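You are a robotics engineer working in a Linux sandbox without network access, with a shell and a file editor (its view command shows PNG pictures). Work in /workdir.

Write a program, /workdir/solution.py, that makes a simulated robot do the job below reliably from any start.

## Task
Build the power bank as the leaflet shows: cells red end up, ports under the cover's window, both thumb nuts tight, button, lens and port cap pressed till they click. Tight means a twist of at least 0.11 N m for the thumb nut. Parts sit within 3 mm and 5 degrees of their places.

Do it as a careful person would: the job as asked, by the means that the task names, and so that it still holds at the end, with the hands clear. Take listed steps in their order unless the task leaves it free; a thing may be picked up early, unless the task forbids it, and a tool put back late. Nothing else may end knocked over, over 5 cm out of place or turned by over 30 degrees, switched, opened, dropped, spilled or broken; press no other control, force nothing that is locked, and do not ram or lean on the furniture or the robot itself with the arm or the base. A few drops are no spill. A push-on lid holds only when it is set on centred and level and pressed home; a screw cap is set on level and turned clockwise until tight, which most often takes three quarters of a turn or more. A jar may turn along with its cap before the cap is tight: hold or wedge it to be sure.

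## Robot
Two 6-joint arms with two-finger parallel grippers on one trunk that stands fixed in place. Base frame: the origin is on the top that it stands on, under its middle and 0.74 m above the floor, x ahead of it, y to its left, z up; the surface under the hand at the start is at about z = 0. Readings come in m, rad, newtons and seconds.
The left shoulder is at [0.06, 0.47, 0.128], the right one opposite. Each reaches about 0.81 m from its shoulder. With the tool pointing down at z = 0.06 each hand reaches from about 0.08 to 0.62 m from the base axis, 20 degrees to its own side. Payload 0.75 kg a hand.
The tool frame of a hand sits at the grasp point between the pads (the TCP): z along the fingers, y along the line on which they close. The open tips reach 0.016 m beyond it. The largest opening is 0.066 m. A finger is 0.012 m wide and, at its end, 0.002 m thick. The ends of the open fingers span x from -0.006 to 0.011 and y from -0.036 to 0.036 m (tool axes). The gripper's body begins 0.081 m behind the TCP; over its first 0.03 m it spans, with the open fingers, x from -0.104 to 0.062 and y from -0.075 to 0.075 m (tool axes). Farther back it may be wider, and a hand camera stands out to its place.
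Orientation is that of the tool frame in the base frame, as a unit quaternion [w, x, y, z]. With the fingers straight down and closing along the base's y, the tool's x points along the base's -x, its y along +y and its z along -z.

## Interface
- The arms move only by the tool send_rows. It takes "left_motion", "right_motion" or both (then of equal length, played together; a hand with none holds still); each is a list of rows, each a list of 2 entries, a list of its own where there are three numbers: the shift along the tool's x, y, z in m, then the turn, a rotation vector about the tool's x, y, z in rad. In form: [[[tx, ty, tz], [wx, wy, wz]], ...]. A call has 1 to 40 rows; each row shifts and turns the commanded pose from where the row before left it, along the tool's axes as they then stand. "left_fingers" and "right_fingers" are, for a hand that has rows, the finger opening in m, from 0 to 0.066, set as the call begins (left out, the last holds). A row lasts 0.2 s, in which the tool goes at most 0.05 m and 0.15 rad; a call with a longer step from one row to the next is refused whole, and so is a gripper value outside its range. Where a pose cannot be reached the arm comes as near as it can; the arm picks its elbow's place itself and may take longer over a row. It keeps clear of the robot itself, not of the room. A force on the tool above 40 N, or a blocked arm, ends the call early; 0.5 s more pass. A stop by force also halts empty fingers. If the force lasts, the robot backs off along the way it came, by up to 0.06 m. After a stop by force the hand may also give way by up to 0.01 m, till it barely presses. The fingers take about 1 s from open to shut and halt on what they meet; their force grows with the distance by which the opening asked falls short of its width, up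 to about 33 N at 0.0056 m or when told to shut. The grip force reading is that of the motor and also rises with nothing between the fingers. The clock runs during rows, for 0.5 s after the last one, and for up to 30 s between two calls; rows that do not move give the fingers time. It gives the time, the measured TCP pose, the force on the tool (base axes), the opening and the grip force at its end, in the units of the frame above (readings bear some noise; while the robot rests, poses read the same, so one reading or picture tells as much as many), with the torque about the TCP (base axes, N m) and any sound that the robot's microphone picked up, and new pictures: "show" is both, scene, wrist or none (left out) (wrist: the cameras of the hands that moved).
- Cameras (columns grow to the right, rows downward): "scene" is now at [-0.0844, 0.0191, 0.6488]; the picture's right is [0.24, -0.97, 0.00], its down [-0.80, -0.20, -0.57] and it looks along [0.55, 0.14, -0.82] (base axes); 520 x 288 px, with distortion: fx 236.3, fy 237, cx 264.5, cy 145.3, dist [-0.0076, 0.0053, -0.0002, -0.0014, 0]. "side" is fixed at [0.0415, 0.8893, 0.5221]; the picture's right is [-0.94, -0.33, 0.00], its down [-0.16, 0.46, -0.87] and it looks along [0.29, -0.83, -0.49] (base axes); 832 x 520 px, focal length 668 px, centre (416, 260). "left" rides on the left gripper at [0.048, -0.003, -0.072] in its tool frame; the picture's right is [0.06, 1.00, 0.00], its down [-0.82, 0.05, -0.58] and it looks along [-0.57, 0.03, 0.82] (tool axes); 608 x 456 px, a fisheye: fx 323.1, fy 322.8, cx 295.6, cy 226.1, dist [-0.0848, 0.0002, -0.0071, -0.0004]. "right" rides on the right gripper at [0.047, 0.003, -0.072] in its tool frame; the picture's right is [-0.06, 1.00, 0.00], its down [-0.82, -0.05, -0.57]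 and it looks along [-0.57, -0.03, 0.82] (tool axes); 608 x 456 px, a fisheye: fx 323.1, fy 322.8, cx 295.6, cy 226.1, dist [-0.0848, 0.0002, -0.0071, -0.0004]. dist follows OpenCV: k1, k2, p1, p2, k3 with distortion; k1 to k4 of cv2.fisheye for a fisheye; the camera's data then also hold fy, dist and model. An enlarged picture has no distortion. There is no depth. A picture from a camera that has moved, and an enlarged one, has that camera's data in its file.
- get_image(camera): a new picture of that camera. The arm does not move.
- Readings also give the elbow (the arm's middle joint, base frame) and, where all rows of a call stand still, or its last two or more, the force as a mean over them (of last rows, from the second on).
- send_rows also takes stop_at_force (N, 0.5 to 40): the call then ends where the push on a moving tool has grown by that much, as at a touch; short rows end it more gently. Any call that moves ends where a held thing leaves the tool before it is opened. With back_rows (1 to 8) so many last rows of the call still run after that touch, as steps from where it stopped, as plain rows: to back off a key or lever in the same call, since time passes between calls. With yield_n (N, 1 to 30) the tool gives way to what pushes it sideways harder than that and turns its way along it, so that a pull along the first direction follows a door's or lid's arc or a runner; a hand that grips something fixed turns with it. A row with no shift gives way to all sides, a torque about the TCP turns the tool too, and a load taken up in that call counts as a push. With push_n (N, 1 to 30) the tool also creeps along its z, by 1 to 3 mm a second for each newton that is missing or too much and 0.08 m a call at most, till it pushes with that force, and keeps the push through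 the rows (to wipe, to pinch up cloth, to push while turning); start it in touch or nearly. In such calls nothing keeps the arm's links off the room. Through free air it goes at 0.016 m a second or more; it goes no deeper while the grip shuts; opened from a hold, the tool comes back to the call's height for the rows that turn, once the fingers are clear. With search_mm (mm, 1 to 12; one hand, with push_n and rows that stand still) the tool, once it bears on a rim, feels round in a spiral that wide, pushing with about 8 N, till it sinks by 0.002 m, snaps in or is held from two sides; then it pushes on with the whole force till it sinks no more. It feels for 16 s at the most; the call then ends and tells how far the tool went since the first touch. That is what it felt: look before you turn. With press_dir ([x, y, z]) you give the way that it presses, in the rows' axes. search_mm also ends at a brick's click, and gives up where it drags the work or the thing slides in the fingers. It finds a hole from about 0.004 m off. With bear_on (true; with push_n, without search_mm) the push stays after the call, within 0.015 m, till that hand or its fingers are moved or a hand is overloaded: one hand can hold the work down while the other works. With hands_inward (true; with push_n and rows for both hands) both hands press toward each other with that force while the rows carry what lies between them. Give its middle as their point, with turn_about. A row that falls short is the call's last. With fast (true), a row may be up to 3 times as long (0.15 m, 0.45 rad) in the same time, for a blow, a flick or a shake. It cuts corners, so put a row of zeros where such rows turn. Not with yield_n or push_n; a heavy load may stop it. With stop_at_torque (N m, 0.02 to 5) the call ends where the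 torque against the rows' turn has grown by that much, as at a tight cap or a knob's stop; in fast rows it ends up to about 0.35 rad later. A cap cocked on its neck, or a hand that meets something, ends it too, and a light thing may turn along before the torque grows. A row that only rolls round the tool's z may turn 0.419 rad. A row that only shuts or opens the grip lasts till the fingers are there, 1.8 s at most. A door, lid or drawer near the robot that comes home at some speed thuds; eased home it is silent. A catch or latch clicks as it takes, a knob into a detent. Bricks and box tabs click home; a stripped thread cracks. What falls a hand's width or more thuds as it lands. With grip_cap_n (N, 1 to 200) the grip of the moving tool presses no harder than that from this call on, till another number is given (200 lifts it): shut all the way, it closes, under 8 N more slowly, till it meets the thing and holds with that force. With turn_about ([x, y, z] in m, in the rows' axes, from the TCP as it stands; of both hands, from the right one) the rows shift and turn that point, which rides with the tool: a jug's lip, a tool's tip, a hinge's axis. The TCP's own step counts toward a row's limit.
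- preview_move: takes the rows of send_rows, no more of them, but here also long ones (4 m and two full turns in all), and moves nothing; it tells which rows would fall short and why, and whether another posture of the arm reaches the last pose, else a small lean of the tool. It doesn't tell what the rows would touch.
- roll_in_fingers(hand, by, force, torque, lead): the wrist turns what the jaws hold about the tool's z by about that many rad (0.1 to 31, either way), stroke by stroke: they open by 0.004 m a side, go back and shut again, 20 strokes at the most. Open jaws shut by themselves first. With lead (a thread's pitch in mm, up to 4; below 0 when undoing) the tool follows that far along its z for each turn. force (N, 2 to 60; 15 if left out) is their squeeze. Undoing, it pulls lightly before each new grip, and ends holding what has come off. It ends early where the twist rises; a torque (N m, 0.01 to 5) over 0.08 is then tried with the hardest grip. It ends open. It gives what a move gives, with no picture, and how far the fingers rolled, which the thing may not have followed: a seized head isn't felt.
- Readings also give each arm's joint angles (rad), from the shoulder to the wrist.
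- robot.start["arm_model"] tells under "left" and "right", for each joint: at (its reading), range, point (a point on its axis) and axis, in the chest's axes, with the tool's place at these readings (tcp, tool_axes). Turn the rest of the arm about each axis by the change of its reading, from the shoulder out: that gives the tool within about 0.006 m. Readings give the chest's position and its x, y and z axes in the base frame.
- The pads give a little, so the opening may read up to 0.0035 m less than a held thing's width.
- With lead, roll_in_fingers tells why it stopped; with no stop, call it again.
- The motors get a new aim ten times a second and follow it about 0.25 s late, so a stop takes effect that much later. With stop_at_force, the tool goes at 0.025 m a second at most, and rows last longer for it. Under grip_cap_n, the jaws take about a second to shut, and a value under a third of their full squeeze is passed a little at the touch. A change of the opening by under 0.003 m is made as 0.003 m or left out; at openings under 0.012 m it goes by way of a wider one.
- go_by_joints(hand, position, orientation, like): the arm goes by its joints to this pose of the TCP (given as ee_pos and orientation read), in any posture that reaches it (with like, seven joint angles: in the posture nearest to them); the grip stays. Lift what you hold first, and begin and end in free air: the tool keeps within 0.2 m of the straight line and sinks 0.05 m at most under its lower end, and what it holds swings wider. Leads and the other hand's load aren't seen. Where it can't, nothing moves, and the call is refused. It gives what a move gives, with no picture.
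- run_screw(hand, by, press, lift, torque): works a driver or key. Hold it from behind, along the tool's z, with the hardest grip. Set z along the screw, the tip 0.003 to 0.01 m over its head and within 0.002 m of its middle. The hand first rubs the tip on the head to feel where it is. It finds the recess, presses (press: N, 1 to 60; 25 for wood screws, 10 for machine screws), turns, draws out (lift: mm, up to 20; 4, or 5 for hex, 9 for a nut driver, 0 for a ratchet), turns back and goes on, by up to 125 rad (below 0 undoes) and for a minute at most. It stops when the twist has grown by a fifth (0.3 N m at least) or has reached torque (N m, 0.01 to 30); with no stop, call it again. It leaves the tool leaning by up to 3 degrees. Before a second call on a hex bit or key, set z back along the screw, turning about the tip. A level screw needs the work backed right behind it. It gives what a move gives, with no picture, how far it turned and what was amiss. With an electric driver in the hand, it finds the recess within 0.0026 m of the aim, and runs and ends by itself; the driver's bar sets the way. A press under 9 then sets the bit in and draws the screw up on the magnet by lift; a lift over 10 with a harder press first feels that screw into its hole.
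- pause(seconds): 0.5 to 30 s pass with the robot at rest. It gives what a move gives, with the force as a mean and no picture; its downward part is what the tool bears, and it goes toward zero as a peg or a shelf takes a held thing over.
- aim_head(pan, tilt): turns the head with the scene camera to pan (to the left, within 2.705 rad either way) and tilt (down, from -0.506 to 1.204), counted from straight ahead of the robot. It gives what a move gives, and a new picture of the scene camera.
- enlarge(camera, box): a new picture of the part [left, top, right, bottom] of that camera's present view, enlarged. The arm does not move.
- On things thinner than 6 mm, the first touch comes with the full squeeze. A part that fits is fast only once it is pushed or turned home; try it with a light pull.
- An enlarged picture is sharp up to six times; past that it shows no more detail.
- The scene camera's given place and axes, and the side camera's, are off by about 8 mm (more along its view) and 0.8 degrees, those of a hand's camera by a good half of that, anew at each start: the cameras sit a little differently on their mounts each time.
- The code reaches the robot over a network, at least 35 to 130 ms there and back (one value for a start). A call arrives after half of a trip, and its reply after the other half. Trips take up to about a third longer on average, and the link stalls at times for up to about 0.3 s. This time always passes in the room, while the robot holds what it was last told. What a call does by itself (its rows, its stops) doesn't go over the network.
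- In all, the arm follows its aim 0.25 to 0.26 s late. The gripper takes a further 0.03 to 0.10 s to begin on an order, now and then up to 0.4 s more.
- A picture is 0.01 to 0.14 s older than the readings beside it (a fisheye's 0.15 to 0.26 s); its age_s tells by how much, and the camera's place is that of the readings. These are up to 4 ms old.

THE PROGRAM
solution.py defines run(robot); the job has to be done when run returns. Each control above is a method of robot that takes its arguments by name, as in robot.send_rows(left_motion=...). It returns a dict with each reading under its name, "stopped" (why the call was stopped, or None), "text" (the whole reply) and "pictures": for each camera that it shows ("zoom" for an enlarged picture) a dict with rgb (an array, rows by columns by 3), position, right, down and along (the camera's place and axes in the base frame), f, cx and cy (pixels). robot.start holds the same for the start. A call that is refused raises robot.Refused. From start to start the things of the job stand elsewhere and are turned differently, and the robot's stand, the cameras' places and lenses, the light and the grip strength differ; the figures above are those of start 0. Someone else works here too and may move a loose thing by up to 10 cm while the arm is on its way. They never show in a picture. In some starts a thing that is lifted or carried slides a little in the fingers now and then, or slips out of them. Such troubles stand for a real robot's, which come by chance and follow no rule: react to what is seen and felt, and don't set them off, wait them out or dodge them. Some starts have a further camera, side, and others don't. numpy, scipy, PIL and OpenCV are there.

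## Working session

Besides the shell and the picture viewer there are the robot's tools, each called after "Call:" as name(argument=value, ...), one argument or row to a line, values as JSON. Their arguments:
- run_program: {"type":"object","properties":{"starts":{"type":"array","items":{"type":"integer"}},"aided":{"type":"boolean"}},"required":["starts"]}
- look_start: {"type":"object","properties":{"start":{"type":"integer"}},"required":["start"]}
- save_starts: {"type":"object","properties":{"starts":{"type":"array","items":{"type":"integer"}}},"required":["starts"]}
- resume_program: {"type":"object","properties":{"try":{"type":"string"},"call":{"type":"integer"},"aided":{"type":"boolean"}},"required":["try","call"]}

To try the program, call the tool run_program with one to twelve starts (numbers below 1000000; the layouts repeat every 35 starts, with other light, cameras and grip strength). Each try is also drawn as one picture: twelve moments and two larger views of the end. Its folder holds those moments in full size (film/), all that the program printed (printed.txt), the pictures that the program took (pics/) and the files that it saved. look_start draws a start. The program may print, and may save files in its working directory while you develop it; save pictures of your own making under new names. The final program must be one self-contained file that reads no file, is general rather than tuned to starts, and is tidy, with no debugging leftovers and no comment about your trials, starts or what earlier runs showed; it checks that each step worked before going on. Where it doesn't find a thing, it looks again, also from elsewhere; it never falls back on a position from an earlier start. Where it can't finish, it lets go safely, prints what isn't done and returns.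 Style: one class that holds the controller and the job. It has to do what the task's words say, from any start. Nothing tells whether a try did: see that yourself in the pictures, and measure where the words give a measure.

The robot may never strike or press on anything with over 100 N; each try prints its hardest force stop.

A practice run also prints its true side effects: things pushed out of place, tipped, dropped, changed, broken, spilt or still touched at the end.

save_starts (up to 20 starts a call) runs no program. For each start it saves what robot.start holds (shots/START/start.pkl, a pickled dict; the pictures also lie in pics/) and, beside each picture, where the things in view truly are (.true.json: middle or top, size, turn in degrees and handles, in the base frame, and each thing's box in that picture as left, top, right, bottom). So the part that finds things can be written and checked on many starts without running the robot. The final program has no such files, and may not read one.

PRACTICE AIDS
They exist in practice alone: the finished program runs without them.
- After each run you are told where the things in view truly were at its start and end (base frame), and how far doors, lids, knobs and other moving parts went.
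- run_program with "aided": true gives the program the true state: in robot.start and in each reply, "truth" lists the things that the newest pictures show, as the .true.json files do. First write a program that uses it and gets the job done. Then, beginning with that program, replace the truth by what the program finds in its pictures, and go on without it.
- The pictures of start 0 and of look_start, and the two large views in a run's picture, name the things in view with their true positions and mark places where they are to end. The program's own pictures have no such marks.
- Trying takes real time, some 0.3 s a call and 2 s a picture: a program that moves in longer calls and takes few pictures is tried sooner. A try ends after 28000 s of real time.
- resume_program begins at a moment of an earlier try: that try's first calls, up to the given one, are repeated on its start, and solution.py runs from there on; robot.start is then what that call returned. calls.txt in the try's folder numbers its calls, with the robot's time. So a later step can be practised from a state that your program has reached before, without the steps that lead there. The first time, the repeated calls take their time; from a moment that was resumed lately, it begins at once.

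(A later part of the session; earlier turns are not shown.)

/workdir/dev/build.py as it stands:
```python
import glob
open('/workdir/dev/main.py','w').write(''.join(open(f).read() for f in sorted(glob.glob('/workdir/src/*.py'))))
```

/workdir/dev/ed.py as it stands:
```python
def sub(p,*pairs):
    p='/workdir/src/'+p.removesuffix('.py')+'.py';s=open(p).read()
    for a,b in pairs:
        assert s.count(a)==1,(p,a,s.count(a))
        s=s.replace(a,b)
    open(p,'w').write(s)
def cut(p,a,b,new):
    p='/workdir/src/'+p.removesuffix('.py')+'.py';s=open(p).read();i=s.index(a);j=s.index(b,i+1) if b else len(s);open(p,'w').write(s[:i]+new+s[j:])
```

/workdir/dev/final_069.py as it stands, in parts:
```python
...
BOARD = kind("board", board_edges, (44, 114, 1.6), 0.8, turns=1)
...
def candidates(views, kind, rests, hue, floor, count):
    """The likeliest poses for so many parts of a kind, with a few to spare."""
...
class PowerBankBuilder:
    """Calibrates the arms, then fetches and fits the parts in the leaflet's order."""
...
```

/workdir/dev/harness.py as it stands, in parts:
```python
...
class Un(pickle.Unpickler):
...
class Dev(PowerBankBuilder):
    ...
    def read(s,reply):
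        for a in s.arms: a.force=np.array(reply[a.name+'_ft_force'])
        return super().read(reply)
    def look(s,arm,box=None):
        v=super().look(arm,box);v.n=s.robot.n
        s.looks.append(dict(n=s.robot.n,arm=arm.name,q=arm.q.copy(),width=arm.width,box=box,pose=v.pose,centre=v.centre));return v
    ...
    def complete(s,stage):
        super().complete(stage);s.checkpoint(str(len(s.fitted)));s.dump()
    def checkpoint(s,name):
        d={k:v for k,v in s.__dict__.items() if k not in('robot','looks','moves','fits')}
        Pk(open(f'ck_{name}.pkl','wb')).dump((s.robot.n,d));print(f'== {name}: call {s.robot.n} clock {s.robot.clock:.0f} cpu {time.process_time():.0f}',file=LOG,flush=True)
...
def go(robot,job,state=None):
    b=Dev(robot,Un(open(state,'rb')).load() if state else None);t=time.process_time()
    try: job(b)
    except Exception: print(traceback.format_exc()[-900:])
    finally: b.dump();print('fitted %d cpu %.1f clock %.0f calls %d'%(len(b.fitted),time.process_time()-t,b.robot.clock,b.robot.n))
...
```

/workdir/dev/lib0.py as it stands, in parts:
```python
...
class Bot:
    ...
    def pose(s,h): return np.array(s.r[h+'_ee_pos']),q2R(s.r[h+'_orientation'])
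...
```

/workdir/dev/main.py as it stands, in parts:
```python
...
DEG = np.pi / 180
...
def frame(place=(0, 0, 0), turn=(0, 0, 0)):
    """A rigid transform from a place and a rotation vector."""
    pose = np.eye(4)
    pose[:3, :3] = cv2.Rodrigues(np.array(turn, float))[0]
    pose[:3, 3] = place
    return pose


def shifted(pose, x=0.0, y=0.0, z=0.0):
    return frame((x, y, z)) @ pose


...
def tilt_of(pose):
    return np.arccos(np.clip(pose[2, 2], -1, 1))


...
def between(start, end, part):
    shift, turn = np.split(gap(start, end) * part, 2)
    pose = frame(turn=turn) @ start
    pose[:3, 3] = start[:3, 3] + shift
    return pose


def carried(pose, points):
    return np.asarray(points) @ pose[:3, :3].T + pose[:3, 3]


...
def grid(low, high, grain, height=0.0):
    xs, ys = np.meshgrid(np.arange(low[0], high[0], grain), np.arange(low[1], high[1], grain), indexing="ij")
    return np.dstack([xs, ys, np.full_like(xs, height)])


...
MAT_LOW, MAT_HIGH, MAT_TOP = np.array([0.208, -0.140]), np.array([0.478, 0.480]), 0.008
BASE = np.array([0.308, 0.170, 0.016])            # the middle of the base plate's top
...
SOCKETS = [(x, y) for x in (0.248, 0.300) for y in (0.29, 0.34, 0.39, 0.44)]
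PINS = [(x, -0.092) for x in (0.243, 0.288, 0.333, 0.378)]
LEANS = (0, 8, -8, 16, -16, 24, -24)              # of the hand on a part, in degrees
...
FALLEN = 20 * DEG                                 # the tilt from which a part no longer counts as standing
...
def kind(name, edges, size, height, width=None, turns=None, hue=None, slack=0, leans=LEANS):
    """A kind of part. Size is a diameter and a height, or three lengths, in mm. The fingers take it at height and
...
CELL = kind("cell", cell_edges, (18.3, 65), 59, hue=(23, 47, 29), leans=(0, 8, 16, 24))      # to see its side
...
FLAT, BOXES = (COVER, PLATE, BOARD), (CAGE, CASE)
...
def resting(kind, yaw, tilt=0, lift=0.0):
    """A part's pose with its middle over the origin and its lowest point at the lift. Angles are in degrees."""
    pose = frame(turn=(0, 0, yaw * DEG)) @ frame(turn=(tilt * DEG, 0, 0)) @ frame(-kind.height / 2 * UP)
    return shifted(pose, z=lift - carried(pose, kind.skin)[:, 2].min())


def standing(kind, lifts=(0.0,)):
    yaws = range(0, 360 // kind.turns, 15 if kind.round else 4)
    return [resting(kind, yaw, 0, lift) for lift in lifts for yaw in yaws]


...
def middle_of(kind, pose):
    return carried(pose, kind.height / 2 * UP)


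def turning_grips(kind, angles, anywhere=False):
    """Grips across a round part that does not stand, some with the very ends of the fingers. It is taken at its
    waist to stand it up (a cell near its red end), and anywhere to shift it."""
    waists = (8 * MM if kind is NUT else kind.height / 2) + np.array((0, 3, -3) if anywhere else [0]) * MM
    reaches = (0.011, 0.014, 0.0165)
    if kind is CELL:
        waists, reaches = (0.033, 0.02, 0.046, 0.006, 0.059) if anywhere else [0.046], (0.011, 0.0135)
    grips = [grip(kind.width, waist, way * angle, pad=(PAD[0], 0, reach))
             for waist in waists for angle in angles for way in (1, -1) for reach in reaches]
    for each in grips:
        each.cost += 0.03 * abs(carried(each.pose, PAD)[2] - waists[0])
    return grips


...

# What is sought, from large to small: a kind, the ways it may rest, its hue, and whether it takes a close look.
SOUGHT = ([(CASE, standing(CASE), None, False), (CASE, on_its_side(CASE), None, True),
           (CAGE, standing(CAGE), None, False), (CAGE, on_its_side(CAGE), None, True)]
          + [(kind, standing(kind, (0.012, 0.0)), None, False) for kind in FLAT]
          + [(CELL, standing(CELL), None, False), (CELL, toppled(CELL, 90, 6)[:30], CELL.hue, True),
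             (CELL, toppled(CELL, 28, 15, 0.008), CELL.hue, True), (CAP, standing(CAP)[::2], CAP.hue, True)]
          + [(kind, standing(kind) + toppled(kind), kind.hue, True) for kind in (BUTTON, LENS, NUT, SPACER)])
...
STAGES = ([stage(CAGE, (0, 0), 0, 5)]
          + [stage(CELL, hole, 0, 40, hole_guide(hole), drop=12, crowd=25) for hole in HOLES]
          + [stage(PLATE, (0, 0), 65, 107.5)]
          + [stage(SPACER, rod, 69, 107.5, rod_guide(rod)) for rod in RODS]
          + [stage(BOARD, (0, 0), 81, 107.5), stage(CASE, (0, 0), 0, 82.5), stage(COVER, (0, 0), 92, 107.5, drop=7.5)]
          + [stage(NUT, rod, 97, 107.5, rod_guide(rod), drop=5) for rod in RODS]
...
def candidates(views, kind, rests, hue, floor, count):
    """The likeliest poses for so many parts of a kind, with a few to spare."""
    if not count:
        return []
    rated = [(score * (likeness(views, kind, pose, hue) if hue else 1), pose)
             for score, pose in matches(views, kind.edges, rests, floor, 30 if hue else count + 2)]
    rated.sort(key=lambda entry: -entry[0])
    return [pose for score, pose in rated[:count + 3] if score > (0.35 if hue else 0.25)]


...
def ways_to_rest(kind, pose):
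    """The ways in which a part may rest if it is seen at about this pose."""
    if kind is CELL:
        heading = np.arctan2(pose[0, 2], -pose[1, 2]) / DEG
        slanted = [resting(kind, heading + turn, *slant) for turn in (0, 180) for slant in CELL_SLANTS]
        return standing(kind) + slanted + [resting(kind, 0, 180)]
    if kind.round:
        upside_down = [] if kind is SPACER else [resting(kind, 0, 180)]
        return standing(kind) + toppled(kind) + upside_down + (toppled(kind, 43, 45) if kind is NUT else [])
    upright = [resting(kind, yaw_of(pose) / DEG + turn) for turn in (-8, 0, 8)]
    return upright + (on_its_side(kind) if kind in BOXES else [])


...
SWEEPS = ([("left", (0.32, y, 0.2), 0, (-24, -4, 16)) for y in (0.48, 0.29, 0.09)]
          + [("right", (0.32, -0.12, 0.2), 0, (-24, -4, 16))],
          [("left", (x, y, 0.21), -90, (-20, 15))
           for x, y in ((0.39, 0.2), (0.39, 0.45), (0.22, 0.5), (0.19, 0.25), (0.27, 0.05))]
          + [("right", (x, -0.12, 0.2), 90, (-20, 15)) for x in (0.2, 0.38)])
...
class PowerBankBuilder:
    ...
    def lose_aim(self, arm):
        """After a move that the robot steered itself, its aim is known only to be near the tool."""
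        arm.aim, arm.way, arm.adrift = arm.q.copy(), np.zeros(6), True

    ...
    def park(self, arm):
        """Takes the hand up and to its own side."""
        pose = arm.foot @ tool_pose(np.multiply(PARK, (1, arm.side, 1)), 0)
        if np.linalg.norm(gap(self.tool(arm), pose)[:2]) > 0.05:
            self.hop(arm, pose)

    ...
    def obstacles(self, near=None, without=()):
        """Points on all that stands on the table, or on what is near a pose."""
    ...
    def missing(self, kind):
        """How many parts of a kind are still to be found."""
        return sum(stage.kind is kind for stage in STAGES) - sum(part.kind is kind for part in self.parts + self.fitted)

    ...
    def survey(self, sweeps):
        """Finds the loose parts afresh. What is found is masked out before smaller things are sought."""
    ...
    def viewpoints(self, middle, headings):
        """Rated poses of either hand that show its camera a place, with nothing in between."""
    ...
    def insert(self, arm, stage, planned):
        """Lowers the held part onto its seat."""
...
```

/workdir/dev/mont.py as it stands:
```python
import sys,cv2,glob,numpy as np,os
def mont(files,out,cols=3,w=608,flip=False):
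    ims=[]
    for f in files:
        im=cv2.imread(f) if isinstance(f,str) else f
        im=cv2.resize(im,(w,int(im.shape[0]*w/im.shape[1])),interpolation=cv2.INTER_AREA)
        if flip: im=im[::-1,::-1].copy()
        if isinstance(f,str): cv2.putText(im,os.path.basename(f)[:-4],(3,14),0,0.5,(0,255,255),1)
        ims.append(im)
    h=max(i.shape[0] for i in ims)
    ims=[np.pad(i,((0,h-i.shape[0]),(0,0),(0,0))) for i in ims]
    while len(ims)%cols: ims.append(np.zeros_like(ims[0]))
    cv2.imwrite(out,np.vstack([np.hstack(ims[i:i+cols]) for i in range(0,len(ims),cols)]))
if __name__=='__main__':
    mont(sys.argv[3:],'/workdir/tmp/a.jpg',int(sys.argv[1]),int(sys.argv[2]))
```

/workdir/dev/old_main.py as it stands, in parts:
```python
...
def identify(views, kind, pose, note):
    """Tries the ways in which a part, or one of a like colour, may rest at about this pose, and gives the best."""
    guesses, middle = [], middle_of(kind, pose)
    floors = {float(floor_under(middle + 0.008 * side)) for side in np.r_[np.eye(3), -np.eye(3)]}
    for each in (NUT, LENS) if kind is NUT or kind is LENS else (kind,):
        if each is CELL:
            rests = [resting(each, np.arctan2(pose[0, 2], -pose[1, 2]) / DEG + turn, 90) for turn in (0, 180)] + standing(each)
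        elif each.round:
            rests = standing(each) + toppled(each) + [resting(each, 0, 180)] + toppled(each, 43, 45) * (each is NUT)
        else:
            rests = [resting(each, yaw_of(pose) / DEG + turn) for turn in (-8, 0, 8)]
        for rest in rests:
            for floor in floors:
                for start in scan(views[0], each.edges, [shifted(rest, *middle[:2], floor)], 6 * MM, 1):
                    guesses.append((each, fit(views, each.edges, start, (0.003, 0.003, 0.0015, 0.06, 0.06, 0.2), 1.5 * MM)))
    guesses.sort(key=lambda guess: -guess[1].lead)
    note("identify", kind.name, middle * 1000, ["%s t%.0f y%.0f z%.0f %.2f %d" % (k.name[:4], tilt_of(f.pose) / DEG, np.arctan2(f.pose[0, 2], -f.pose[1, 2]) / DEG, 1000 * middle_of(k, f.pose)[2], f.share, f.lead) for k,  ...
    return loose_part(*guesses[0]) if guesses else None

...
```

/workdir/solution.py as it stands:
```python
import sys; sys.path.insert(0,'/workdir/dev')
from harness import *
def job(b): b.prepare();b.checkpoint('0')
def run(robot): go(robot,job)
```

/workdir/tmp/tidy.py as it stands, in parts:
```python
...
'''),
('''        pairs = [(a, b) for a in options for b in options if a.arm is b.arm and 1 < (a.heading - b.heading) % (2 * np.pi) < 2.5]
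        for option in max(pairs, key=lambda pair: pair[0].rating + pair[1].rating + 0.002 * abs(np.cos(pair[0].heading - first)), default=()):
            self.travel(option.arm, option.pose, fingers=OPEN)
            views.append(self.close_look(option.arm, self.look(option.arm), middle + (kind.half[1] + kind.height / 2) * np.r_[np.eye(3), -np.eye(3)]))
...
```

Call:
run_program(
  starts=[52785,230508],
  aided=true,
)

```text
start 52785: the program ran to its end; ended at 241 s after 162 calls; force stops 0; side effects: none; picture: runs/074_start52785/film.png
truly, at the start (base frame, m): cell cage middle [0.418, 0.27, 0.028], turned -90.0 degrees; cell middle [0.215, 0.432, 0.041], turned 95.0 degrees; cell middle [0.248, 0.39, 0.041], turned -90.0 degrees; cell middle [0.248, 0.34, 0.041], turned -90.0 degrees; cell middle [0.285, 0.263, 0.041], turned -109.0 degrees; cell middle [0.3, 0.44, 0.041], turned -90.0 degrees; cell middle [0.3, 0.39, 0.041], turned -90.0 degrees; cell middle [0.3, 0.34, 0.041], turned -90.0 degrees; cell middle [0.329, 0.26, 0.041], turned 176.0 degrees; contact plate middle [0.251, 0.01, 0.022], turned -90.0 degrees; spacer middle [0.225, -0.074, 0.014], turned -112.0 degrees; spacer middle [0.209, -0.115, 0.014], turned 72.0 degrees; charger board middle [0.331, 0.01, 0.026], turned -90.0 degrees; orange case middle [0.413, 0.405, 0.054], turned -90.0 degrees; top cover middle [0.418, 0.01, 0.026], turned -90.0 degrees; thumb nut middle [0.305, -0.127, 0.015], turned 5.0 degrees
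truly, at the end (base frame, m): cell cage middle [0.418, 0.27, 0.028], turned -90.0 degrees; cell middle [0.215, 0.432, 0.041], turned 95.0 degrees; cell middle [0.248, 0.39, 0.041], turned -90.0 degrees; cell middle [0.248, 0.34, 0.041], turned -90.0 degrees; cell middle [0.285, 0.263, 0.041], turned -109.0 degrees; cell middle [0.3, 0.44, 0.041], turned -90.0 degrees; cell middle [0.3, 0.39, 0.041], turned -90.0 degrees; cell middle [0.3, 0.34, 0.041], turned -90.0 degrees; cell middle [0.329, 0.26, 0.041], turned 176.0 degrees; contact plate middle [0.251, 0.01, 0.022], turned -90.0 degrees; spacer middle [0.225, -0.074, 0.014], turned -112.0 degrees; spacer middle [0.209, -0.115, 0.014], turned 72.0 degrees; charger board middle [0.331, 0.01, 0.026], turned -90.0 degrees; orange case middle [0.413, 0.405, 0.054], turned -90.0 degrees; top cover middle [0.418, 0.01, 0.026], turned -90.0 degrees; thumb nut middle [0.305, -0.127, 0.015], turned 5.0 degrees
fitted 0 cpu 21.7 clock 240 calls 162

start 230508: the program ran to its end; ended at 233 s after 161 calls; force stops 0; side effects: none; picture: runs/074_start230508/film.png
truly, at the start (base frame, m): cell cage middle [0.418, 0.27, 0.028], turned -90.0 degrees; cell middle [0.24, 0.468, 0.041], turned -42.0 degrees; cell middle [0.248, 0.39, 0.041], turned -90.0 degrees; cell middle [0.248, 0.34, 0.041], turned -90.0 degrees; cell middle [0.248, 0.29, 0.041], turned -90.0 degrees; cell middle [0.345, 0.462, 0.041], turned -35.0 degrees; cell middle [0.3, 0.39, 0.041], turned -90.0 degrees; cell middle [0.325, 0.346, 0.041], turned -49.0 degrees; cell middle [0.293, 0.26, 0.041], turned 71.0 degrees; contact plate middle [0.251, 0.01, 0.022], turned -90.0 degrees; spacer middle [0.274, -0.16,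 0.006], turned 106.0 degrees; spacer middle [0.234, -0.114, 0.014], turned 172.0 degrees; charger board middle [0.331, 0.01, 0.026], turned -90.0 degrees; orange case middle [0.413, 0.405, 0.054], turned -90.0 degrees; top cover middle [0.418, 0.01, 0.026], turned -90.0 degrees; thumb nut middle [0.333, -0.092, 0.015], turned -90.0 degrees
truly, at the end (base frame, m): cell cage middle [0.418, 0.27, 0.028], turned -90.0 degrees; cell middle [0.24, 0.468, 0.041], turned -42.0 degrees; cell middle [0.248, 0.39, 0.041], turned -90.0 degrees; cell middle [0.248, 0.34, 0.041], turned -90.0 degrees; cell middle [0.248, 0.29, 0.041], turned -90.0 degrees; cell middle [0.345, 0.462, 0.041], turned -35.0 degrees; cell middle [0.3, 0.39, 0.041], turned -90.0 degrees; cell middle [0.325, 0.346, 0.041], turned -49.0 degrees; cell middle [0.293, 0.26, 0.041], turned 71.0 degrees; contact plate middle [0.251, 0.01, 0.022], turned -90.0 degrees; spacer middle [0.274, -0.16, 0.006], turned 106.0 degrees; spacer middle [0.234, -0.114, 0.014], turned 172.0 degrees; charger board middle [0.331, 0.01, 0.026], turned -90.0 degrees; orange case middle [0.413, 0.405, 0.054], turned -90.0 degrees; top cover middle [0.418, 0.01, 0.026], turned -90.0 degrees; thumb nut middle [0.333, -0.092, 0.015], turned -90.0 degrees
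fitted 0 cpu 22.6 clock 232 calls 161
```

```bash
cd /workdir; cp dev/final_069.py solution.py; rm -rf tmp/src_069; cp -r src tmp/src_069; sed -n 38,102p src/d_find.py; grep -n "note" src/b_kit.py src/e_plan.py src/f_hand.py; grep -n "def identify" -A18 src/b_kit.py; cat dev/final.py
```

```text
            for view in views:
                view.pose = inverse(mat.pose) @ view.pose
        feet = [fit(views, leaflet_edges, frame((x, 0.15, 0)), (0.01, 1e-4, 1e-4, 1e-4, 1e-4, 0.05), 10 * MM)
                for x in np.arange(0.5, 0.56, 0.01)]
        foot = max(feet, key=lambda guess: guess.share)
        if foot.share > 0.6:
            self.leaflet = foot.pose

    def survey(self, sweeps):
        """Finds the loose parts afresh. What is found is masked out before smaller things are sought."""
        views = [view for looks in sweeps for view in self.sweep(looks)]
        self.take_bearings(views)
        floor = grid((0.08, -0.28), (0.55, 0.61), 1.5 * MM)
        floor[..., 2] = floor_under(floor)
        conceal(views, carried(self.base, skin(rectangle(0.03, 0.062), 0, 0)))
        for part in self.fitted:
            conceal(views, carried(part.pose, part.kind.skin))
        known, self.parts = [part for part in self.parts if part.sure], []
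        for kind, rests, hue, closely in SOUGHT:
            for pose in candidates(views, kind, rests, hue, floor, self.missing(kind)):
                if self.vacant(kind, pose):
                    if closely:
                        unmoved = [part for part in known if part.kind is kind and same_place(part, kind, pose, 0.003)]
                        part = unmoved[0] if unmoved else self.examine(kind, pose)
                    else:
                        spread = (0.003, 0.003, 0.004, 0.02, 0.02, 0.05)
                        part = loose_part(kind, fit(views, kind.edges, pose, spread, 2.5 * MM))
                    if part and self.vacant(part.kind, part.pose):
                        self.parts.append(part)
                        conceal(views, carried(part.pose, part.kind.skin))
        self.note("survey", "; ".join("%s %.0f %.0f %.0f y%.0f t%.0f" % (p.kind.name, *1000 * middle_of(p.kind, p.pose), yaw_of(p.pose) / DEG, tilt_of(p.pose) / DEG) for p in self.parts))

    def viewpoints(self, middle, headings):
        """Rated poses of either hand that show its camera a place, with nothing in between."""
        points = self.obstacles(frame(middle))
        others = points[np.linalg.norm(points - middle, axis=1) > 0.016]
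        others = others[others[:, 2] > middle[2] + 0.008]
        for arm in self.arms:
            for heading in headings:
                for distance in (0.18, 0.24):
                    pose = tool_pose((0, 0, 0), heading, -4 * DEG)
                    sight = (pose @ arm.mount)[:3, :3] @ (0, 0.12, 1)
                    pose[:3, 3] = middle - distance * sight - (pose @ arm.mount)[:3, 3]
                    room = self.room(arm, pose, OPEN, 0, points)
                    clear = np.linalg.norm(np.cross(others - middle, sight), axis=1).min(initial=0.014)
                    if room > 2 * MM:
                        rating = room + clear - 0.02 * distance
                        yield SimpleNamespace(arm=arm, pose=pose, heading=heading, rating=rating)

    def examine(self, kind, pose):
        """Looks at a small or fallen part closely from two sides, and gives it as it truly lies, if it is there."""
        middle, views = middle_of(kind, pose), []
        first = np.arctan2(pose[1, 2], pose[0, 2])
        options = list(self.viewpoints(middle, first + np.arange(0, 2 * np.pi, np.pi / 4)))
        pairs = [(a.rating + b.rating + 0.002 * abs(np.cos(a.heading - first)), a, b) for a in options for b in options
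                 if a.arm is b.arm and 1 < (a.heading - b.heading) % (2 * np.pi) < 2.5]
        bounds = middle + (kind.half[1] + kind.height / 2) * AROUND
        for option in max(pairs, key=lambda pair: pair[0], default=())[1:]:
            self.travel(option.arm, option.pose, fingers=OPEN)
            views.append(self.close_look(option.arm, self.look(option.arm), bounds))
        for part in self.parts + self.fitted:
            points = carried(part.pose, part.kind.skin)
            conceal(views, points[points[:, 2] > middle[2] + 0.012])
        return identify(views, kind, pose, self.note) if views else None

src/b_kit.py:383:def identify(views, kind, pose, note):
src/b_kit.py:396:    note("identify", kind.name, middle * 1000, ["%s t%.0f y%.0f z%.0f %.2f %d" % (k.name[:4], tilt_of(f.pose) / DEG, np.arctan2(f.pose[0, 2], -f.pose[1, 2]) / DEG, 1000 * middle_of(k, f.pose)[2], f.share, f.lead) for k, f in guesses[:5]])
src/e_plan.py:122:            self.note("  level", [round(1000 * plan.rating, 1) for plan in plans])
src/f_hand.py:22:            self.note("line", attempt, 1000 * (slope @ off)[[0, 1, 5]], round(1000 * height, 1))
src/f_hand.py:43:        self.note("   nudge", 1000 * change, 1000 * (arm.q - start))
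src/f_hand.py:78:        self.note("measure", kind.name, 1000 * gap(plan.start, found.pose), round(rough.share, 2), round(found.share, 2))
src/f_hand.py:92:        self.note("at grip", 1000 * step(pose, self.tool(arm)))
src/f_hand.py:94:        self.note("shut", arm.width, 1000 * step(pose, self.tool(arm)))
src/f_hand.py:116:        self.note("held", kind.name, 1000 * gap(pose, found.pose), round(found.share, 2), "from plan", 1000 * step(inverse(arm.plan.grip.pose), inverse(tool) @ found.pose))
src/f_hand.py:136:        self.note("set", 1000 * gap(place, self.tool(arm) @ arm.held), arm.force)
src/f_hand.py:164:        self.note("stack", 1000 * step(frame(BASE), found.pose), round(found.share, 2), found.count)
src/f_hand.py:206:            self.note("in", 1000 * gap(mouth, self.tool(arm) @ arm.held), arm.force)
src/f_hand.py:210:                    self.note("stir", 1000 * gap(mouth, self.tool(arm) @ arm.held), arm.force)
src/f_hand.py:217:                self.note("down", 1000 * gap(end, self.tool(arm) @ arm.held), arm.force, arm.width)
src/f_hand.py:221:            self.note("JAM")
src/f_hand.py:229:        self.note("roll %.2f" % arm.q[5], 1000 * self.tool(arm)[:3, 3], arm.force, reply[arm.name + "_ft_torque"], arm.width)
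src/f_hand.py:267:        self.note("touch", 1000 * gap(pose, self.tool(arm)), arm.force)
src/f_hand.py:272:                self.note("push", force, 1000 * gap(pose, self.tool(arm)), arm.force)
src/f_hand.py:290:            self.note("inspect", kind.name, 1000 * gap(self.base @ stage.seat, found.pose), round(found.share, 2))
src/f_hand.py:318:        self.note("PLAN", arm.name, part.kind.name, "fit" if stage else "shift", round(plan.rating * 1000, 1), "alpha %.0f" % (180 - tilt_of(plan.grip.pose) / DEG), 1000 * plan.start[:3, 3], 1000 * plan.end[:3, 3], "tilts %.0f %.0f" % (180 - tilt_of(plan.start @ plan.grip.pose) / DEG, 180 - tilt_of(plan.end @ plan.grip.pose) / DEG))
src/f_hand.py:335:            self.note("JAM: not in place")
src/f_hand.py:373:                self.note("MISHAP", mishap)
383:def identify(views, kind, pose, note):
384-    """Tries the ways in which a part, or one of a like colour, may rest at about this pose, and gives the best."""
385-    guesses, middle, doubt = [], middle_of(kind, pose), 0.04 if kind in BOXES else 0.016 if kind is CELL else 0.006
386-    floors = {float(floor_under(middle + 0.008 * side)) for side in AROUND}
387-    spread = (0.003, 0.003, 0.0015, 0.06, 0.06, 0.2)
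388-    for each in (NUT, LENS) if kind is NUT or kind is LENS else (kind,):
389-        for rest in ways_to_rest(each, pose):
390-            for floor in floors:
391-                for start in scan(views[0], each.edges, [shifted(rest, *middle[:2], floor)], doubt, 1):
392-                    guesses.append((each, fit(views, each.edges, start, spread, doubt / 4)))
393-    guesses.sort(key=lambda guess: -guess[1].lead)
394-    guesses = [(each, refit(views, each, settled(each, found.pose))) for each, found in guesses[:10]]
395-    guesses.sort(key=lambda guess: -guess[1].lead)
396-    note("identify", kind.name, middle * 1000, ["%s t%.0f y%.0f z%.0f %.2f %d" % (k.name[:4], tilt_of(f.pose) / DEG, np.arctan2(f.pose[0, 2], -f.pose[1, 2]) / DEG, 1000 * middle_of(k, f.pose)[2], f.share, f.lead) for k, f in guesses[:5]])
397-    return loose_part(*guesses[0]) if guesses else None
import glob,re,ast,sys
s=''.join(open(f).read() for f in sorted(glob.glob('/workdir/src/*.py')))
s=''.join(l for l in s.splitlines(True) if not re.match(r'\s*(self\.note\(|self\.fits\.append\(|note\()',l))
s=s.replace(', self.note)',')').replace(', note):','):')
ast.parse(s);assert 'note' not in s
open(sys.argv[1] if len(sys.argv)>1 else '/workdir/solution.py','w').write(s);print(len(s.splitlines()),'lines')
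```

```bash
cd /workdir; python3 - <<'E'
import sys;sys.path.insert(0,'dev')
from ed import *
sub('b_kit',
('''# What is sought, from large to small: a kind, the ways it may rest, its hue, and whether it takes a close look.
''','''# What is sought, from large to small: a kind, the ways it may rest, its hue, and whether it takes a close look.
# Without any ways to rest, it is sought where it could lean on the stack.
'''),
('''          + [(kind, standing(kind, (0.012, 0.0)), None, False) for kind in FLAT]
''','''          + [(kind, standing(kind, (0.012, 0.0)), None, False) for kind in FLAT]
          + [(kind, None, None, True) for kind in FLAT]
'''),
('''    if not count:
        return []
''','''    if not count:
        return []
    if rests is None:
        return [shifted(resting(kind, yaw, 55, MAT_TOP), *(BASE[:2] + place)) for yaw, place in STACK_SIDES]
'''),
('''PINS = [''','''STACK_SIDES = ((0, (0, -0.08)), (90, (0.05, 0)), (270, (-0.05, 0)), (180, (0, 0.08)))      # a yaw and a place
PINS = ['''),
('''    if kind is CELL:
        heading = np.arctan2(pose[0, 2], -pose[1, 2]) / DEG
        slanted =''','''    heading = np.arctan2(pose[0, 2], -pose[1, 2]) / DEG
    if kind in FLAT and tilt_of(pose) > FALLEN:
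        return [resting(kind, heading + turn + 90 - 90 * end, end * tilt, lift) for end in (1, -1)[:2 // kind.turns]
                for turn in range(-40, 41, 10) for tilt in range(25, 80, 10) for lift in (0, 0.012)]
    if kind is CELL:
        slanted ='''),
('''    guesses, middle, doubt = [], middle_of(kind, pose), 0.04 if kind in BOXES else 0.016 if kind is CELL else 0.006
''','''    guesses, middle = [], middle_of(kind, pose)
    doubt = 0.04 if kind in BOXES + FLAT else 0.016 if kind is CELL else 0.006
'''))
sub('d_find',
('grid((0.08, -0.28)','grid((0.02, -0.28)'),
('''    def viewpoints(self, middle, headings):
        """Rated poses of either hand that show its camera a place, with nothing in between."""
        points = self.obstacles(frame(middle))
        others = points[np.linalg.norm(points - middle, axis=1) > 0.016]
        others = others[others[:, 2] > middle[2] + 0.008]
''','''    def viewpoints(self, middle, outside, headings):
        """Rated poses of either hand that show its camera a part's middle, with nothing in between."""
        points = self.obstacles(frame(middle))
        others = points[np.linalg.norm(points - middle, axis=1) > 0.016]
        others, points = others[others[:, 2] > middle[2] + 0.008], np.vstack([points, outside])
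'''),
('''        options = list(self.viewpoints(middle, first + np.arange(0, 2 * np.pi, np.pi / 4)))
''','''        turns = (3, 4, 5) if kind in FLAT and tilt_of(pose) > FALLEN else range(8)
        options = list(self.viewpoints(middle, carried(pose, kind.skin), first + np.multiply(turns, np.pi / 4)))
'''))
E
cat > dev/res2.py <<'E'
import sys; sys.path.insert(0,'/workdir/dev')
from harness import *
CK,FITTED,MORE='%s',%d,%d
def job(b):
    b.fitted=[SimpleNamespace(kind=s.kind,pose=b.base@s.seat,sure=True) for s in STAGES[:FITTED]];b.parts=[];b.robot.n=0;b.read(b.robot.pause(seconds=.5))
    for a in b.arms: b.lose_aim(a);a.held=a.plan=None
    b.survey(SWEEPS[:1]);b.checkpoint('s')
    for st in STAGES[FITTED:FITTED+MORE]: b.complete(st)
    for a in b.arms: b.park(a)
def run(robot): go(robot,job,CK)
E
python3 dev/build.py; python3 -c "print(open('dev/res2.py').read()%('/workdir/runs/074_start230508/ck_0.pkl',12,1))" > solution.py; python3 -c "
import sys;sys.path.insert(0,'dev');import main"
```

```text
(no output)
```

Call:
resume_program(
  try="070_start230508",
  call=849,
)

```text
start 230508: the program ran to its end; ended at 2001 s after 494 calls; force stops 0; side effects: none; picture: runs/075_start230508/film.png
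truly, at the start (base frame, m): cell cage middle [0.418, 0.27, 0.028], turned -90.0 degrees; cell middle [0.24, 0.468, 0.041], turned -42.0 degrees; cell middle [0.248, 0.39, 0.041], turned -90.0 degrees; cell middle [0.248, 0.34, 0.041], turned -90.0 degrees; cell middle [0.248, 0.29, 0.041], turned -90.0 degrees; cell middle [0.345, 0.462, 0.041], turned -35.0 degrees; cell middle [0.3, 0.39, 0.041], turned -90.0 degrees; cell middle [0.325, 0.346, 0.041], turned -49.0 degrees; cell middle [0.293, 0.26, 0.041], turned 71.0 degrees; contact plate middle [0.251, 0.01, 0.022], turned -90.0 degrees; spacer middle [0.274, -0.16, 0.006], turned 106.0 degrees; spacer middle [0.234, -0.114, 0.014], turned 172.0 degrees; charger board middle [0.331, 0.01, 0.026], turned -90.0 degrees; orange case middle [0.413, 0.405, 0.054], turned -90.0 degrees; top cover middle [0.418, 0.01, 0.026], turned -90.0 degrees; thumb nut middle [0.333, -0.092, 0.015], turned -90.0 degrees
truly, at the end (base frame, m): cell cage middle [0.308, 0.171, 0.036], turned -90.0 degrees; cell middle [0.318, 0.16, 0.048], turned -123.0 degrees; cell middle [0.318, 0.138, 0.048], turned -175.0 degrees; cell middle [0.297, 0.139, 0.048], turned -81.0 degrees; cell middle [0.297, 0.16, 0.048], turned -85.0 degrees; cell middle [0.297, 0.181, 0.048], turned 27.0 degrees; cell middle [0.297, 0.202, 0.048], turned 101.0 degrees; cell middle [0.318, 0.182, 0.048], turned -105.0 degrees; cell middle [0.318, 0.203, 0.048], turned 57.0 degrees; contact plate middle [0.308, 0.171, 0.083], turned -90.0 degrees; spacer middle [0.308, 0.118, 0.091], turned 70.0 degrees; spacer middle [0.307, 0.223, 0.091], turned -22.0 degrees; charger board middle [0.293, 0.088, 0.062], turned -102.0 degrees; orange case middle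 [0.426, 0.409, 0.054], turned -84.0 degrees; top cover middle [0.418, 0.01, 0.026], turned -90.0 degrees; thumb nut middle [0.333, -0.092, 0.015], turned -90.0 degrees
109 stage 12 MISHAP it is not to be seen
board: it is not to be seen
172 stage 12 MISHAP it is not to be seen
board: it is not to be seen
279 stage 12 MISHAP it is not to be seen
board: it is not to be seen
387 stage 12 MISHAP it is not to be seen
board: it is not to be seen
494 stage 12 MISHAP it is not to be seen
board: it is not to be seen
Traceback (most recent call last):
  File "/workdir/dev/harness.py", line 55, in go
    try: job(b)
         ~~~^^^
  File "solution.py", line 8, in job
    for st in STAGES[FITTED:FITTED+MORE]: b.complete(st)
                                          ~~~~~~~~~~^^^^
  File "/workdir/dev/harness.py", line 47, in complete
    super().complete(stage);s.checkpoint(str(len(s.fitted)));s.dump()
    ~~~~~~~~~~~~~~~~^^^^^^^
  File "/workdir/dev/main.py", line 1842, in complete
    raise Unfinished(f"{stage.kind.name}: {mishaps[-1] if mishaps else 'the hand cannot take it'}")
main.Unfinished: board: it is not to be seen

fitted 12 cpu 189.9 clock 2000 calls 494
```

```bash
cd /workdir; grep -v "nudge\|line " runs/075_start230508/log.txt | cut -c1-260 | head -50
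```

```text
40 mat [ 0.2  -0.07 -0.04  0.43 -0.17 -0.01] 0.89
49 identify board [258.   170.    55.15] ['boar t75 y-66 z61 0.29 -76', 'boar t60 y-92 z63 0.33 -78', 'boar t74 y-64 z60 0.29 -79', 'boar t76 y-65 z61 0.28 -80', 'boar t73 y-64 z60 0.28 -82']
57 identify board [308.   250.    55.15] ['boar t79 y153 z63 0.06 -35', 'boar t67 y-159 z73 0.28 -73', 'boar t71 y-133 z75 0.27 -76', 'boar t66 y-161 z72 0.25 -85', 'boar t58 y-146 z68 0.24 -91']
65 identify port cap [452. 149.  16.] ['port t0 y180 z16 1.00 150', 'port t0 y180 z16 1.00 150', 'port t3 y44 z15 0.96 135']
74 identify button [429.5 -92.5  14. ] ['butt t0 y180 z14 1.00 96', 'butt t180 y60 z14 0.75 64', 'butt t90 y40 z14 0.76 50', 'butt t90 y-45 z14 0.75 48', 'butt t90 y46 z14 0.75 48']
83 identify lens [429.5 108.5  14. ] ['lens t0 y180 z14 1.00 96', 'lens t180 y-79 z14 0.75 64', 'lens t82 y-159 z17 0.62 24', 'lens t98 y21 z17 0.60 24', 'lens t90 y-90 z16 0.58 16']
92 identify thumb nut [333.5 -92.5  14.5] ['thum t0 y180 z14 0.77 64', 'thum t99 y-92 z18 0.53 8', 'thum t100 y126 z18 0.50 -2', 'thum t36 y98 z16 0.48 -6', 'lens t0 y180 z14 0.45 -10']
100 identify thumb nut [ 410.  -134.5   14.5] ['thum t0 y180 z14 0.85 84', 'thum t180 y-28 z15 0.51 2', 'thum t90 y87 z17 0.48 -7', 'thum t90 y-52 z17 0.46 -10', 'thum t90 y142 z17 0.45 -15']
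100 survey case 426 409 54 y6 t0; cover 418 10 23 y0 t0; port cap 454 149 16 y132 t0; button 431 -92 14 y180 t0; lens 431 108 14 y180 t0; thumb nut 333 -92 14 y180 t0; thumb nut 409 -134 14 y180 t0
== s: call 100 clock 1400 cpu 42
105 stack [-0.7   0.39 -0.02 -0.   -0.    6.96] 0.94 48
105 inspect board [ -0.96   0.12  -1.19  17.58 -24.24   1.56] 0.17
109 stack [-0.33  0.01 -0.03  0.   -0.    3.65] 0.96 48
109 inspect board [-0.4   1.32  8.69 10.89 -4.46 -6.94] 0.15
109 MISHAP it is not to be seen
147 mat [ 0.2  -0.01 -0.08  0.27 -0.04 -0.04] 0.89
156 identify board [258.   170.    55.15] ['boar t66 y-86 z62 0.33 -55', 'boar t66 y-86 z69 0.35 -68', 'boar t75 y-66 z61 0.28 -81', 'boar t75 y-67 z61 0.27 -83', 'boar t75 y-66 z62 0.26 -87']
164 identify board [308.   250.    55.15] ['boar t79 y151 z63 0.06 -37', 'boar t68 y-177 z75 0.32 -55', 'boar t66 y-158 z71 0.25 -81', 'boar t59 y-153 z69 0.25 -86', 'boar t57 y-133 z62 0.21 -94']
164 survey case 426 409 54 y6 t0; cover 418 10 23 y0 t0; port cap 454 149 16 y132 t0; button 431 -92 14 y180 t0; lens 431 108 14 y180 t0; thumb nut 333 -92 14 y180 t0; thumb nut 409 -134 14 y180 t0
168 stack [-0.61  0.46 -0.07  0.   -0.    7.4 ] 0.98 48
168 inspect board [ -0.12   0.86  -1.66 -10.48 -19.79   1.3 ] 0.18
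172 stack [-0.1   0.1  -0.1   0.    0.    4.29] 0.94 48
172 inspect board [-0.56  1.39  9.04 12.5   2.8  -5.92] 0.15
172 MISHAP it is not to be seen
254 mat [ 0.11 -0.19  0.04  0.16 -0.21  0.11] 0.87
263 identify board [258.   170.    55.15] ['boar t66 y-87 z70 0.36 -63', 'boar t64 y-94 z59 0.28 -65', 'boar t75 y-65 z61 0.30 -74', 'boar t75 y-66 z61 0.29 -76', 'boar t75 y-66 z61 0.28 -80']
271 identify board [308.   250.    55.15] ['boar t79 y164 z63 0.12 -54', 'boar t65 y-157 z72 0.26 -80', 'boar t67 y-160 z73 0.25 -83', 'boar t59 y-154 z69 0.24 -92', 'boar t60 y176 z70 0.31 -107']
271 survey case 426 409 54 y6 t0; cover 418 10 22 y-0 t0; port cap 454 149 16 y132 t0; button 431 -92 14 y180 t0; lens 431 108 14 y180 t0; thumb nut 333 -92 14 y180 t0; thumb nut 409 -134 14 y180 t0
275 stack [-0.42  0.56 -0.11  0.   -0.    7.88] 1.0 48
275 inspect board [ -0.31   0.24   5.87 -11.75  -9.53 -18.33] 0.16
279 stack [-0.56 -0.03 -0.1   0.   -0.    4.81] 0.96 48
279 inspect board [-0.47  1.35  9.5  24.2   2.25 -3.97] 0.15
279 MISHAP it is not to be seen
362 mat [ 0.22 -0.09  0.05  0.2  -0.08  0.12] 0.87
371 identify board [258.   170.    55.15] ['boar t66 y-86 z70 0.36 -60', 'boar t72 y-107 z62 0.27 -65', 'boar t75 y-65 z61 0.30 -74', 'boar t75 y-67 z62 0.25 -89', 'boar t76 y-57 z75 0.27 -89']
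379 identify board [308.   250.    55.15] ['boar t79 y161 z63 0.09 -60', 'boar t67 y-159 z73 0.24 -84', 'boar t65 y-152 z72 0.21 -96', 'boar t69 y-127 z76 0.18 -101', 'boar t76 y174 z61 0.29 -101']
379 survey case 426 409 54 y6 t0; cover 418 10 22 y-0 t0; port cap 454 149 16 y132 t0; button 431 -92 14 y180 t0; lens 431 108 14 y180 t0; thumb nut 333 -92 14 y180 t0; thumb nut 409 -134 14 y180 t0
383 stack [-0.41  0.4  -0.04  0.   -0.    7.33] 0.98 48
383 inspect board [ -0.46  -0.49  -1.64  10.85 -19.48  -0.48] 0.17
387 stack [-0.26 -0.1  -0.05  0.    0.    4.22] 0.96 48
387 inspect board [-0.63  1.36  9.78 16.05  4.74 -4.15] 0.15
387 MISHAP it is not to be seen
469 mat [ 0.12 -0.02  0.05  0.27 -0.09  0.1 ] 0.86
478 identify board [258.   170.    55.15] ['boar t65 y-89 z59 0.31 -60', 'boar t66 y-83 z69 0.36 -63', 'boar t72 y-110 z62 0.24 -72', 'boar t75 y-66 z62 0.28 -80', 'boar t75 y-67 z62 0.27 -84']
486 identify board [308.   250.    55.15] ['boar t66 y-165 z73 0.24 -84', 'boar t59 y-153 z69 0.26 -86', 'boar t62 y-156 z71 0.23 -91', 'boar t71 y-133 z75 0.20 -99', 'boar t60 y175 z69 0.31 -102']
486 survey case 426 409 54 y6 t0; cover 418 10 22 y-0 t0; port cap 454 149 16 y132 t0; button 431 -92 14 y180 t0; lens 431 108 14 y180 t0; thumb nut 333 -92 14 y180 t0; thumb nut 409 -134 14 y180 t0
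490 stack [-0.69  0.58 -0.03  0.    0.    7.13] 0.98 48
490 inspect board [ -0.39   0.19  -2.44  -5.9    8.82 -11.93] 0.16
494 stack [-0.86  1.3   0.02 -0.    0.   14.78] 0.79 48
494 inspect board [ -0.07   0.01   9.24  22.67   5.9  -13.5 ] 0.17
```

```bash
cd /workdir; cp dev/final_069.py solution.py; cat > dev/t100.py <<'E'
from off import *
n,d=Un(open('/workdir/runs/075_start230508/ck_s.pkl','rb')).load();b=PowerBankBuilder.__new__(PowerBankBuilder);b.__dict__.update(d);b.note=print
for o in(-.05,0,.05,.1):
  for a in b.arms: a.foot=frame((0,-o,0))
  for pose in candidates([],BOARD,None,None,None,1):
    first=np.arctan2(pose[1,2],pose[0,2]);m=middle_of(BOARD,pose)
    op=list(b.viewpoints(m,carried(pose,BOARD.skin),first+np.pi+np.radians(np.arange(-90,91,22.5))))
    best={}
    for x in op: k=(x.arm.name[0],round((x.heading-first-np.pi)/DEG));best[k]=max(best.get(k,-9),round(1000*x.rating))
    print(o,round(first/DEG),' '.join('%s%d:%d'%(*k,v) for k,v in best.items()))
E
cd dev; python3 t100.py
```

```text
-0.05 -90 l-90:15 l-68:15 l-45:15 l-22:13 l90:15 r-90:14 r-68:15 r-45:15 r-22:15 r0:15 r22:15 r45:15
-0.05 0 l-90:15 l-68:15 l-22:15 l0:15 l22:15 l45:15 l67:15 l90:14
-0.05 180 l-90:15 l-67:15 l-45:15 l-23:15 l0:15 l23:15 l45:15 l67:15 l90:14 r67:12 r90:12
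-0.05 90 l-90:15 l-68:15 l-45:15 l-23:15 l0:15 l23:15 l45:15 l67:15 l90:15
0 -90 l-90:15 l-68:15 l-45:15 l-22:15 l0:15 l67:15 l90:15 r-45:12 r-22:14 r0:14
0 0 l-90:15 l-68:15 l-22:15 l0:15 l22:15 l45:15 l67:15 l90:14
0 180 l-90:15 l-67:15 l-45:15 l-23:15 l0:15 l23:15 l45:15 l67:15 l90:14
0 90 l-90:15 l-68:15 l-45:15 l-23:15 l0:15 l23:15 l45:15 l67:15 l90:15
0.05 -90 l-90:15 l-68:15 l-45:15 l-22:15 l0:15 l22:15 l67:15 l90:15
0.05 0 l-90:15 l-68:15 l-22:15 l0:15 l22:15 l45:15 l67:15 l90:14
0.05 180 l-90:15 l-67:15 l-45:15 l-23:15 l0:15 l23:15 l45:15 l67:15 l90:14
0.05 90 l-90:15 l-68:15 l-45:15 l-23:15 l0:15 l23:15 l45:15 l67:15 l90:15
0.1 -90 l-90:15 l-68:15 l-45:15 l-22:15 l0:15 l22:15 l67:15 l90:15
0.1 0 l-90:15 l-68:15 l0:15 l22:15 l45:15 l67:15 l90:14
0.1 180 l-90:15 l-67:15 l-45:15 l-23:15 l0:15 l23:15 l45:15 l67:15 l90:14
0.1 90 l-90:15 l-68:15 l-45:15 l-23:15 l0:15 l23:15 l45:15 l67:15 l90:15
```

```bash
cd /workdir; python3 - <<'E'
import sys;sys.path.insert(0,'dev')
from ed import *
cut('d_find','''        first = np.arctan2(pose[1, 2], pose[0, 2])
''','''        bounds = middle +''','''        facing = np.arctan2(-pose[1, 2], -pose[0, 2])
        options = list(self.viewpoints(middle, carried(pose, kind.skin), facing + np.arange(8) * np.pi / 4))
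        pairs = [(a, b) for a in options for b in options if a.arm is b.arm and -0.8 < np.cos(a.heading - b.heading) < 0.5]

        def worth(pair):
            """A flat part is best seen from its top side, any other part once along its axis."""
            first, second = (np.cos(option.heading - facing) for option in pair)
            return pair[0].rating + pair[1].rating + 0.002 * (2 * first + second if kind in FLAT else abs(first))

''')
sub('d_find',('''max(pairs, key=lambda pair: pair[0], default=())[1:]:''','''max(pairs, key=worth, default=()):'''),
('''        pairs = [(a, b) for a in options for b in options if a.arm is b.arm and -0.8 < np.cos(a.heading - b.heading) < 0.5]
''','''        pairs = [(a, b) for a in options for b in options
                 if a.arm is b.arm and -0.8 < np.cos(a.heading - b.heading) < 0.5]
'''))
E
cat > dev/res3.py <<'E'
import sys; sys.path.insert(0,'/workdir/dev')
from harness import *
CK,FITTED,MORE='%s',%d,%d
def job(b):
    b.fitted=[SimpleNamespace(kind=s.kind,pose=b.base@s.seat,sure=True) for s in STAGES[:FITTED]];b.parts=[];b.robot.n=0;b.read(b.robot.pause(seconds=.5))
    for a in b.arms: b.lose_aim(a);a.held=a.plan=None
    b.survey(SWEEPS[:1]);b.checkpoint('s')
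    if b.missing(STAGES[FITTED].kind): print('NOT FOUND');return
    for st in STAGES[FITTED:FITTED+MORE]: b.complete(st)
def run(robot): go(robot,job,CK)
E
python3 dev/build.py; python3 -c "print(open('dev/res3.py').read()%('/workdir/runs/074_start230508/ck_0.pkl',12,1))" > solution.py
```

```text
(no output)
```

Call:
resume_program(
  try="070_start230508",
  call=849,
)

```text
start 230508: the program ran to its end; ended at 1410 s after 119 calls; force stops 0; side effects: none; picture: runs/076_start230508/film.png
truly, at the start (base frame, m): cell cage middle [0.418, 0.27, 0.028], turned -90.0 degrees; cell middle [0.24, 0.468, 0.041], turned -42.0 degrees; cell middle [0.248, 0.39, 0.041], turned -90.0 degrees; cell middle [0.248, 0.34, 0.041], turned -90.0 degrees; cell middle [0.248, 0.29, 0.041], turned -90.0 degrees; cell middle [0.345, 0.462, 0.041], turned -35.0 degrees; cell middle [0.3, 0.39, 0.041], turned -90.0 degrees; cell middle [0.325, 0.346, 0.041], turned -49.0 degrees; cell middle [0.293, 0.26, 0.041], turned 71.0 degrees; contact plate middle [0.251, 0.01, 0.022], turned -90.0 degrees; spacer middle [0.274, -0.16, 0.006], turned 106.0 degrees; spacer middle [0.234, -0.114, 0.014], turned 172.0 degrees; charger board middle [0.331, 0.01, 0.026], turned -90.0 degrees; orange case middle [0.413, 0.405, 0.054], turned -90.0 degrees; top cover middle [0.418, 0.01, 0.026], turned -90.0 degrees; thumb nut middle [0.333, -0.092, 0.015], turned -90.0 degrees
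truly, at the end (base frame, m): cell cage middle [0.308, 0.171, 0.036], turned -90.0 degrees; cell middle [0.298, 0.139, 0.048], turned -81.0 degrees; cell middle [0.297, 0.161, 0.048], turned -84.0 degrees; cell middle [0.297, 0.182, 0.048], turned 27.0 degrees; cell middle [0.297, 0.202, 0.048], turned 101.0 degrees; contact plate middle [0.308, 0.171, 0.083], turned -90.0 degrees; spacer middle [0.308, 0.119, 0.091], turned 70.0 degrees; spacer middle [0.308, 0.223, 0.091], turned -21.0 degrees; charger board middle [0.308, 0.171, 0.103], turned -90.0 degrees; orange case middle [0.426, 0.409, 0.054], turned -84.0 degrees; top cover middle [0.418, 0.01, 0.026], turned -90.0 degrees; thumb nut middle [0.333, -0.092, 0.015], turned -90.0 degrees; thumb nut middle [0.409, -0.134, 0.015], turned -76.0 degrees; button cap middle [0.431, -0.092, 0.014], turned -90.0 degrees; torch lens middle [0.431, 0.108, 0.014], turned -90.0 degrees; port cap middle [0.453, 0.149, 0.016], turned 42.0 degrees
fitted 13 cpu 27.4 clock 1410 calls 119
```

```bash
cd /workdir; grep -v "nudge\|line \|identify [ptl]\|identify bu" runs/076_start230508/log.txt | cut -c1-230 | head -30
```

```text
40 mat [ 0.33 -0.01 -0.07  0.2   0.04 -0.04] 0.9
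49 identify board [308.    90.    55.15] ['boar t63 y-13 z59 0.83 192', 'boar t63 y-13 z59 0.83 192', 'boar t63 y-13 z59 0.83 192', 'boar t63 y-13 z59 0.83 190', 'boar t63 y-13 z59 0.83 190']
92 survey case 426 409 54 y6 t0; cover 418 10 22 y0 t0; board 294 93 59 y-13 t63; port cap 453 149 16 y132 t0; button 431 -92 14 y180 t0; lens 431 108 14 y180 t0; thumb nut 333 -92 14 y180 t0; thumb nut 409 -134 14 y180 t0
== s: call 92 clock 1367 cpu 27
92   level [np.float64(3.8)]
92 PLAN left board fit 3.8 alpha 16 [293.77  93.24  59.13] [308. 170.  97.] tilts 47 16
97 measure board [ 0.63 -0.54 -0.64  4.3   3.49  5.38] 0.7 0.82
100 at grip [-0.55 -0.03  3.45  8.28  4.42  1.44]
101 shut 0.0429 [-0.6   0.07  3.56  6.76  5.97  1.51]
106 held board [  0.07  -1.09  -2.38 -10.78   6.32   1.41] 0.94 from plan [  0.06   0.38   0.89 -10.76   6.37   1.33]
110 in [ 0.79  0.24 -7.64 20.79  6.15 -2.02] [-4.   3.   1.4]
111 down [ 0.21  1.11  0.2   3.15  2.48 -5.37] [ 0.5 -2.2  9.2] 0.0429
119 stack [-0.11  0.99 -0.06 -0.   -0.    8.24] 0.98 48
119 inspect board [ -0.21   0.99   0.43  20.01 -13.74  -2.77] 0.78
== 13: call 119 clock 1410 cpu 28
```

```bash
cd /workdir; python3 -c "print(open('dev/res2.py').read()%('/workdir/runs/074_start52785/ck_0.pkl',16,1))" > solution.py
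```

```text
(no output)
```

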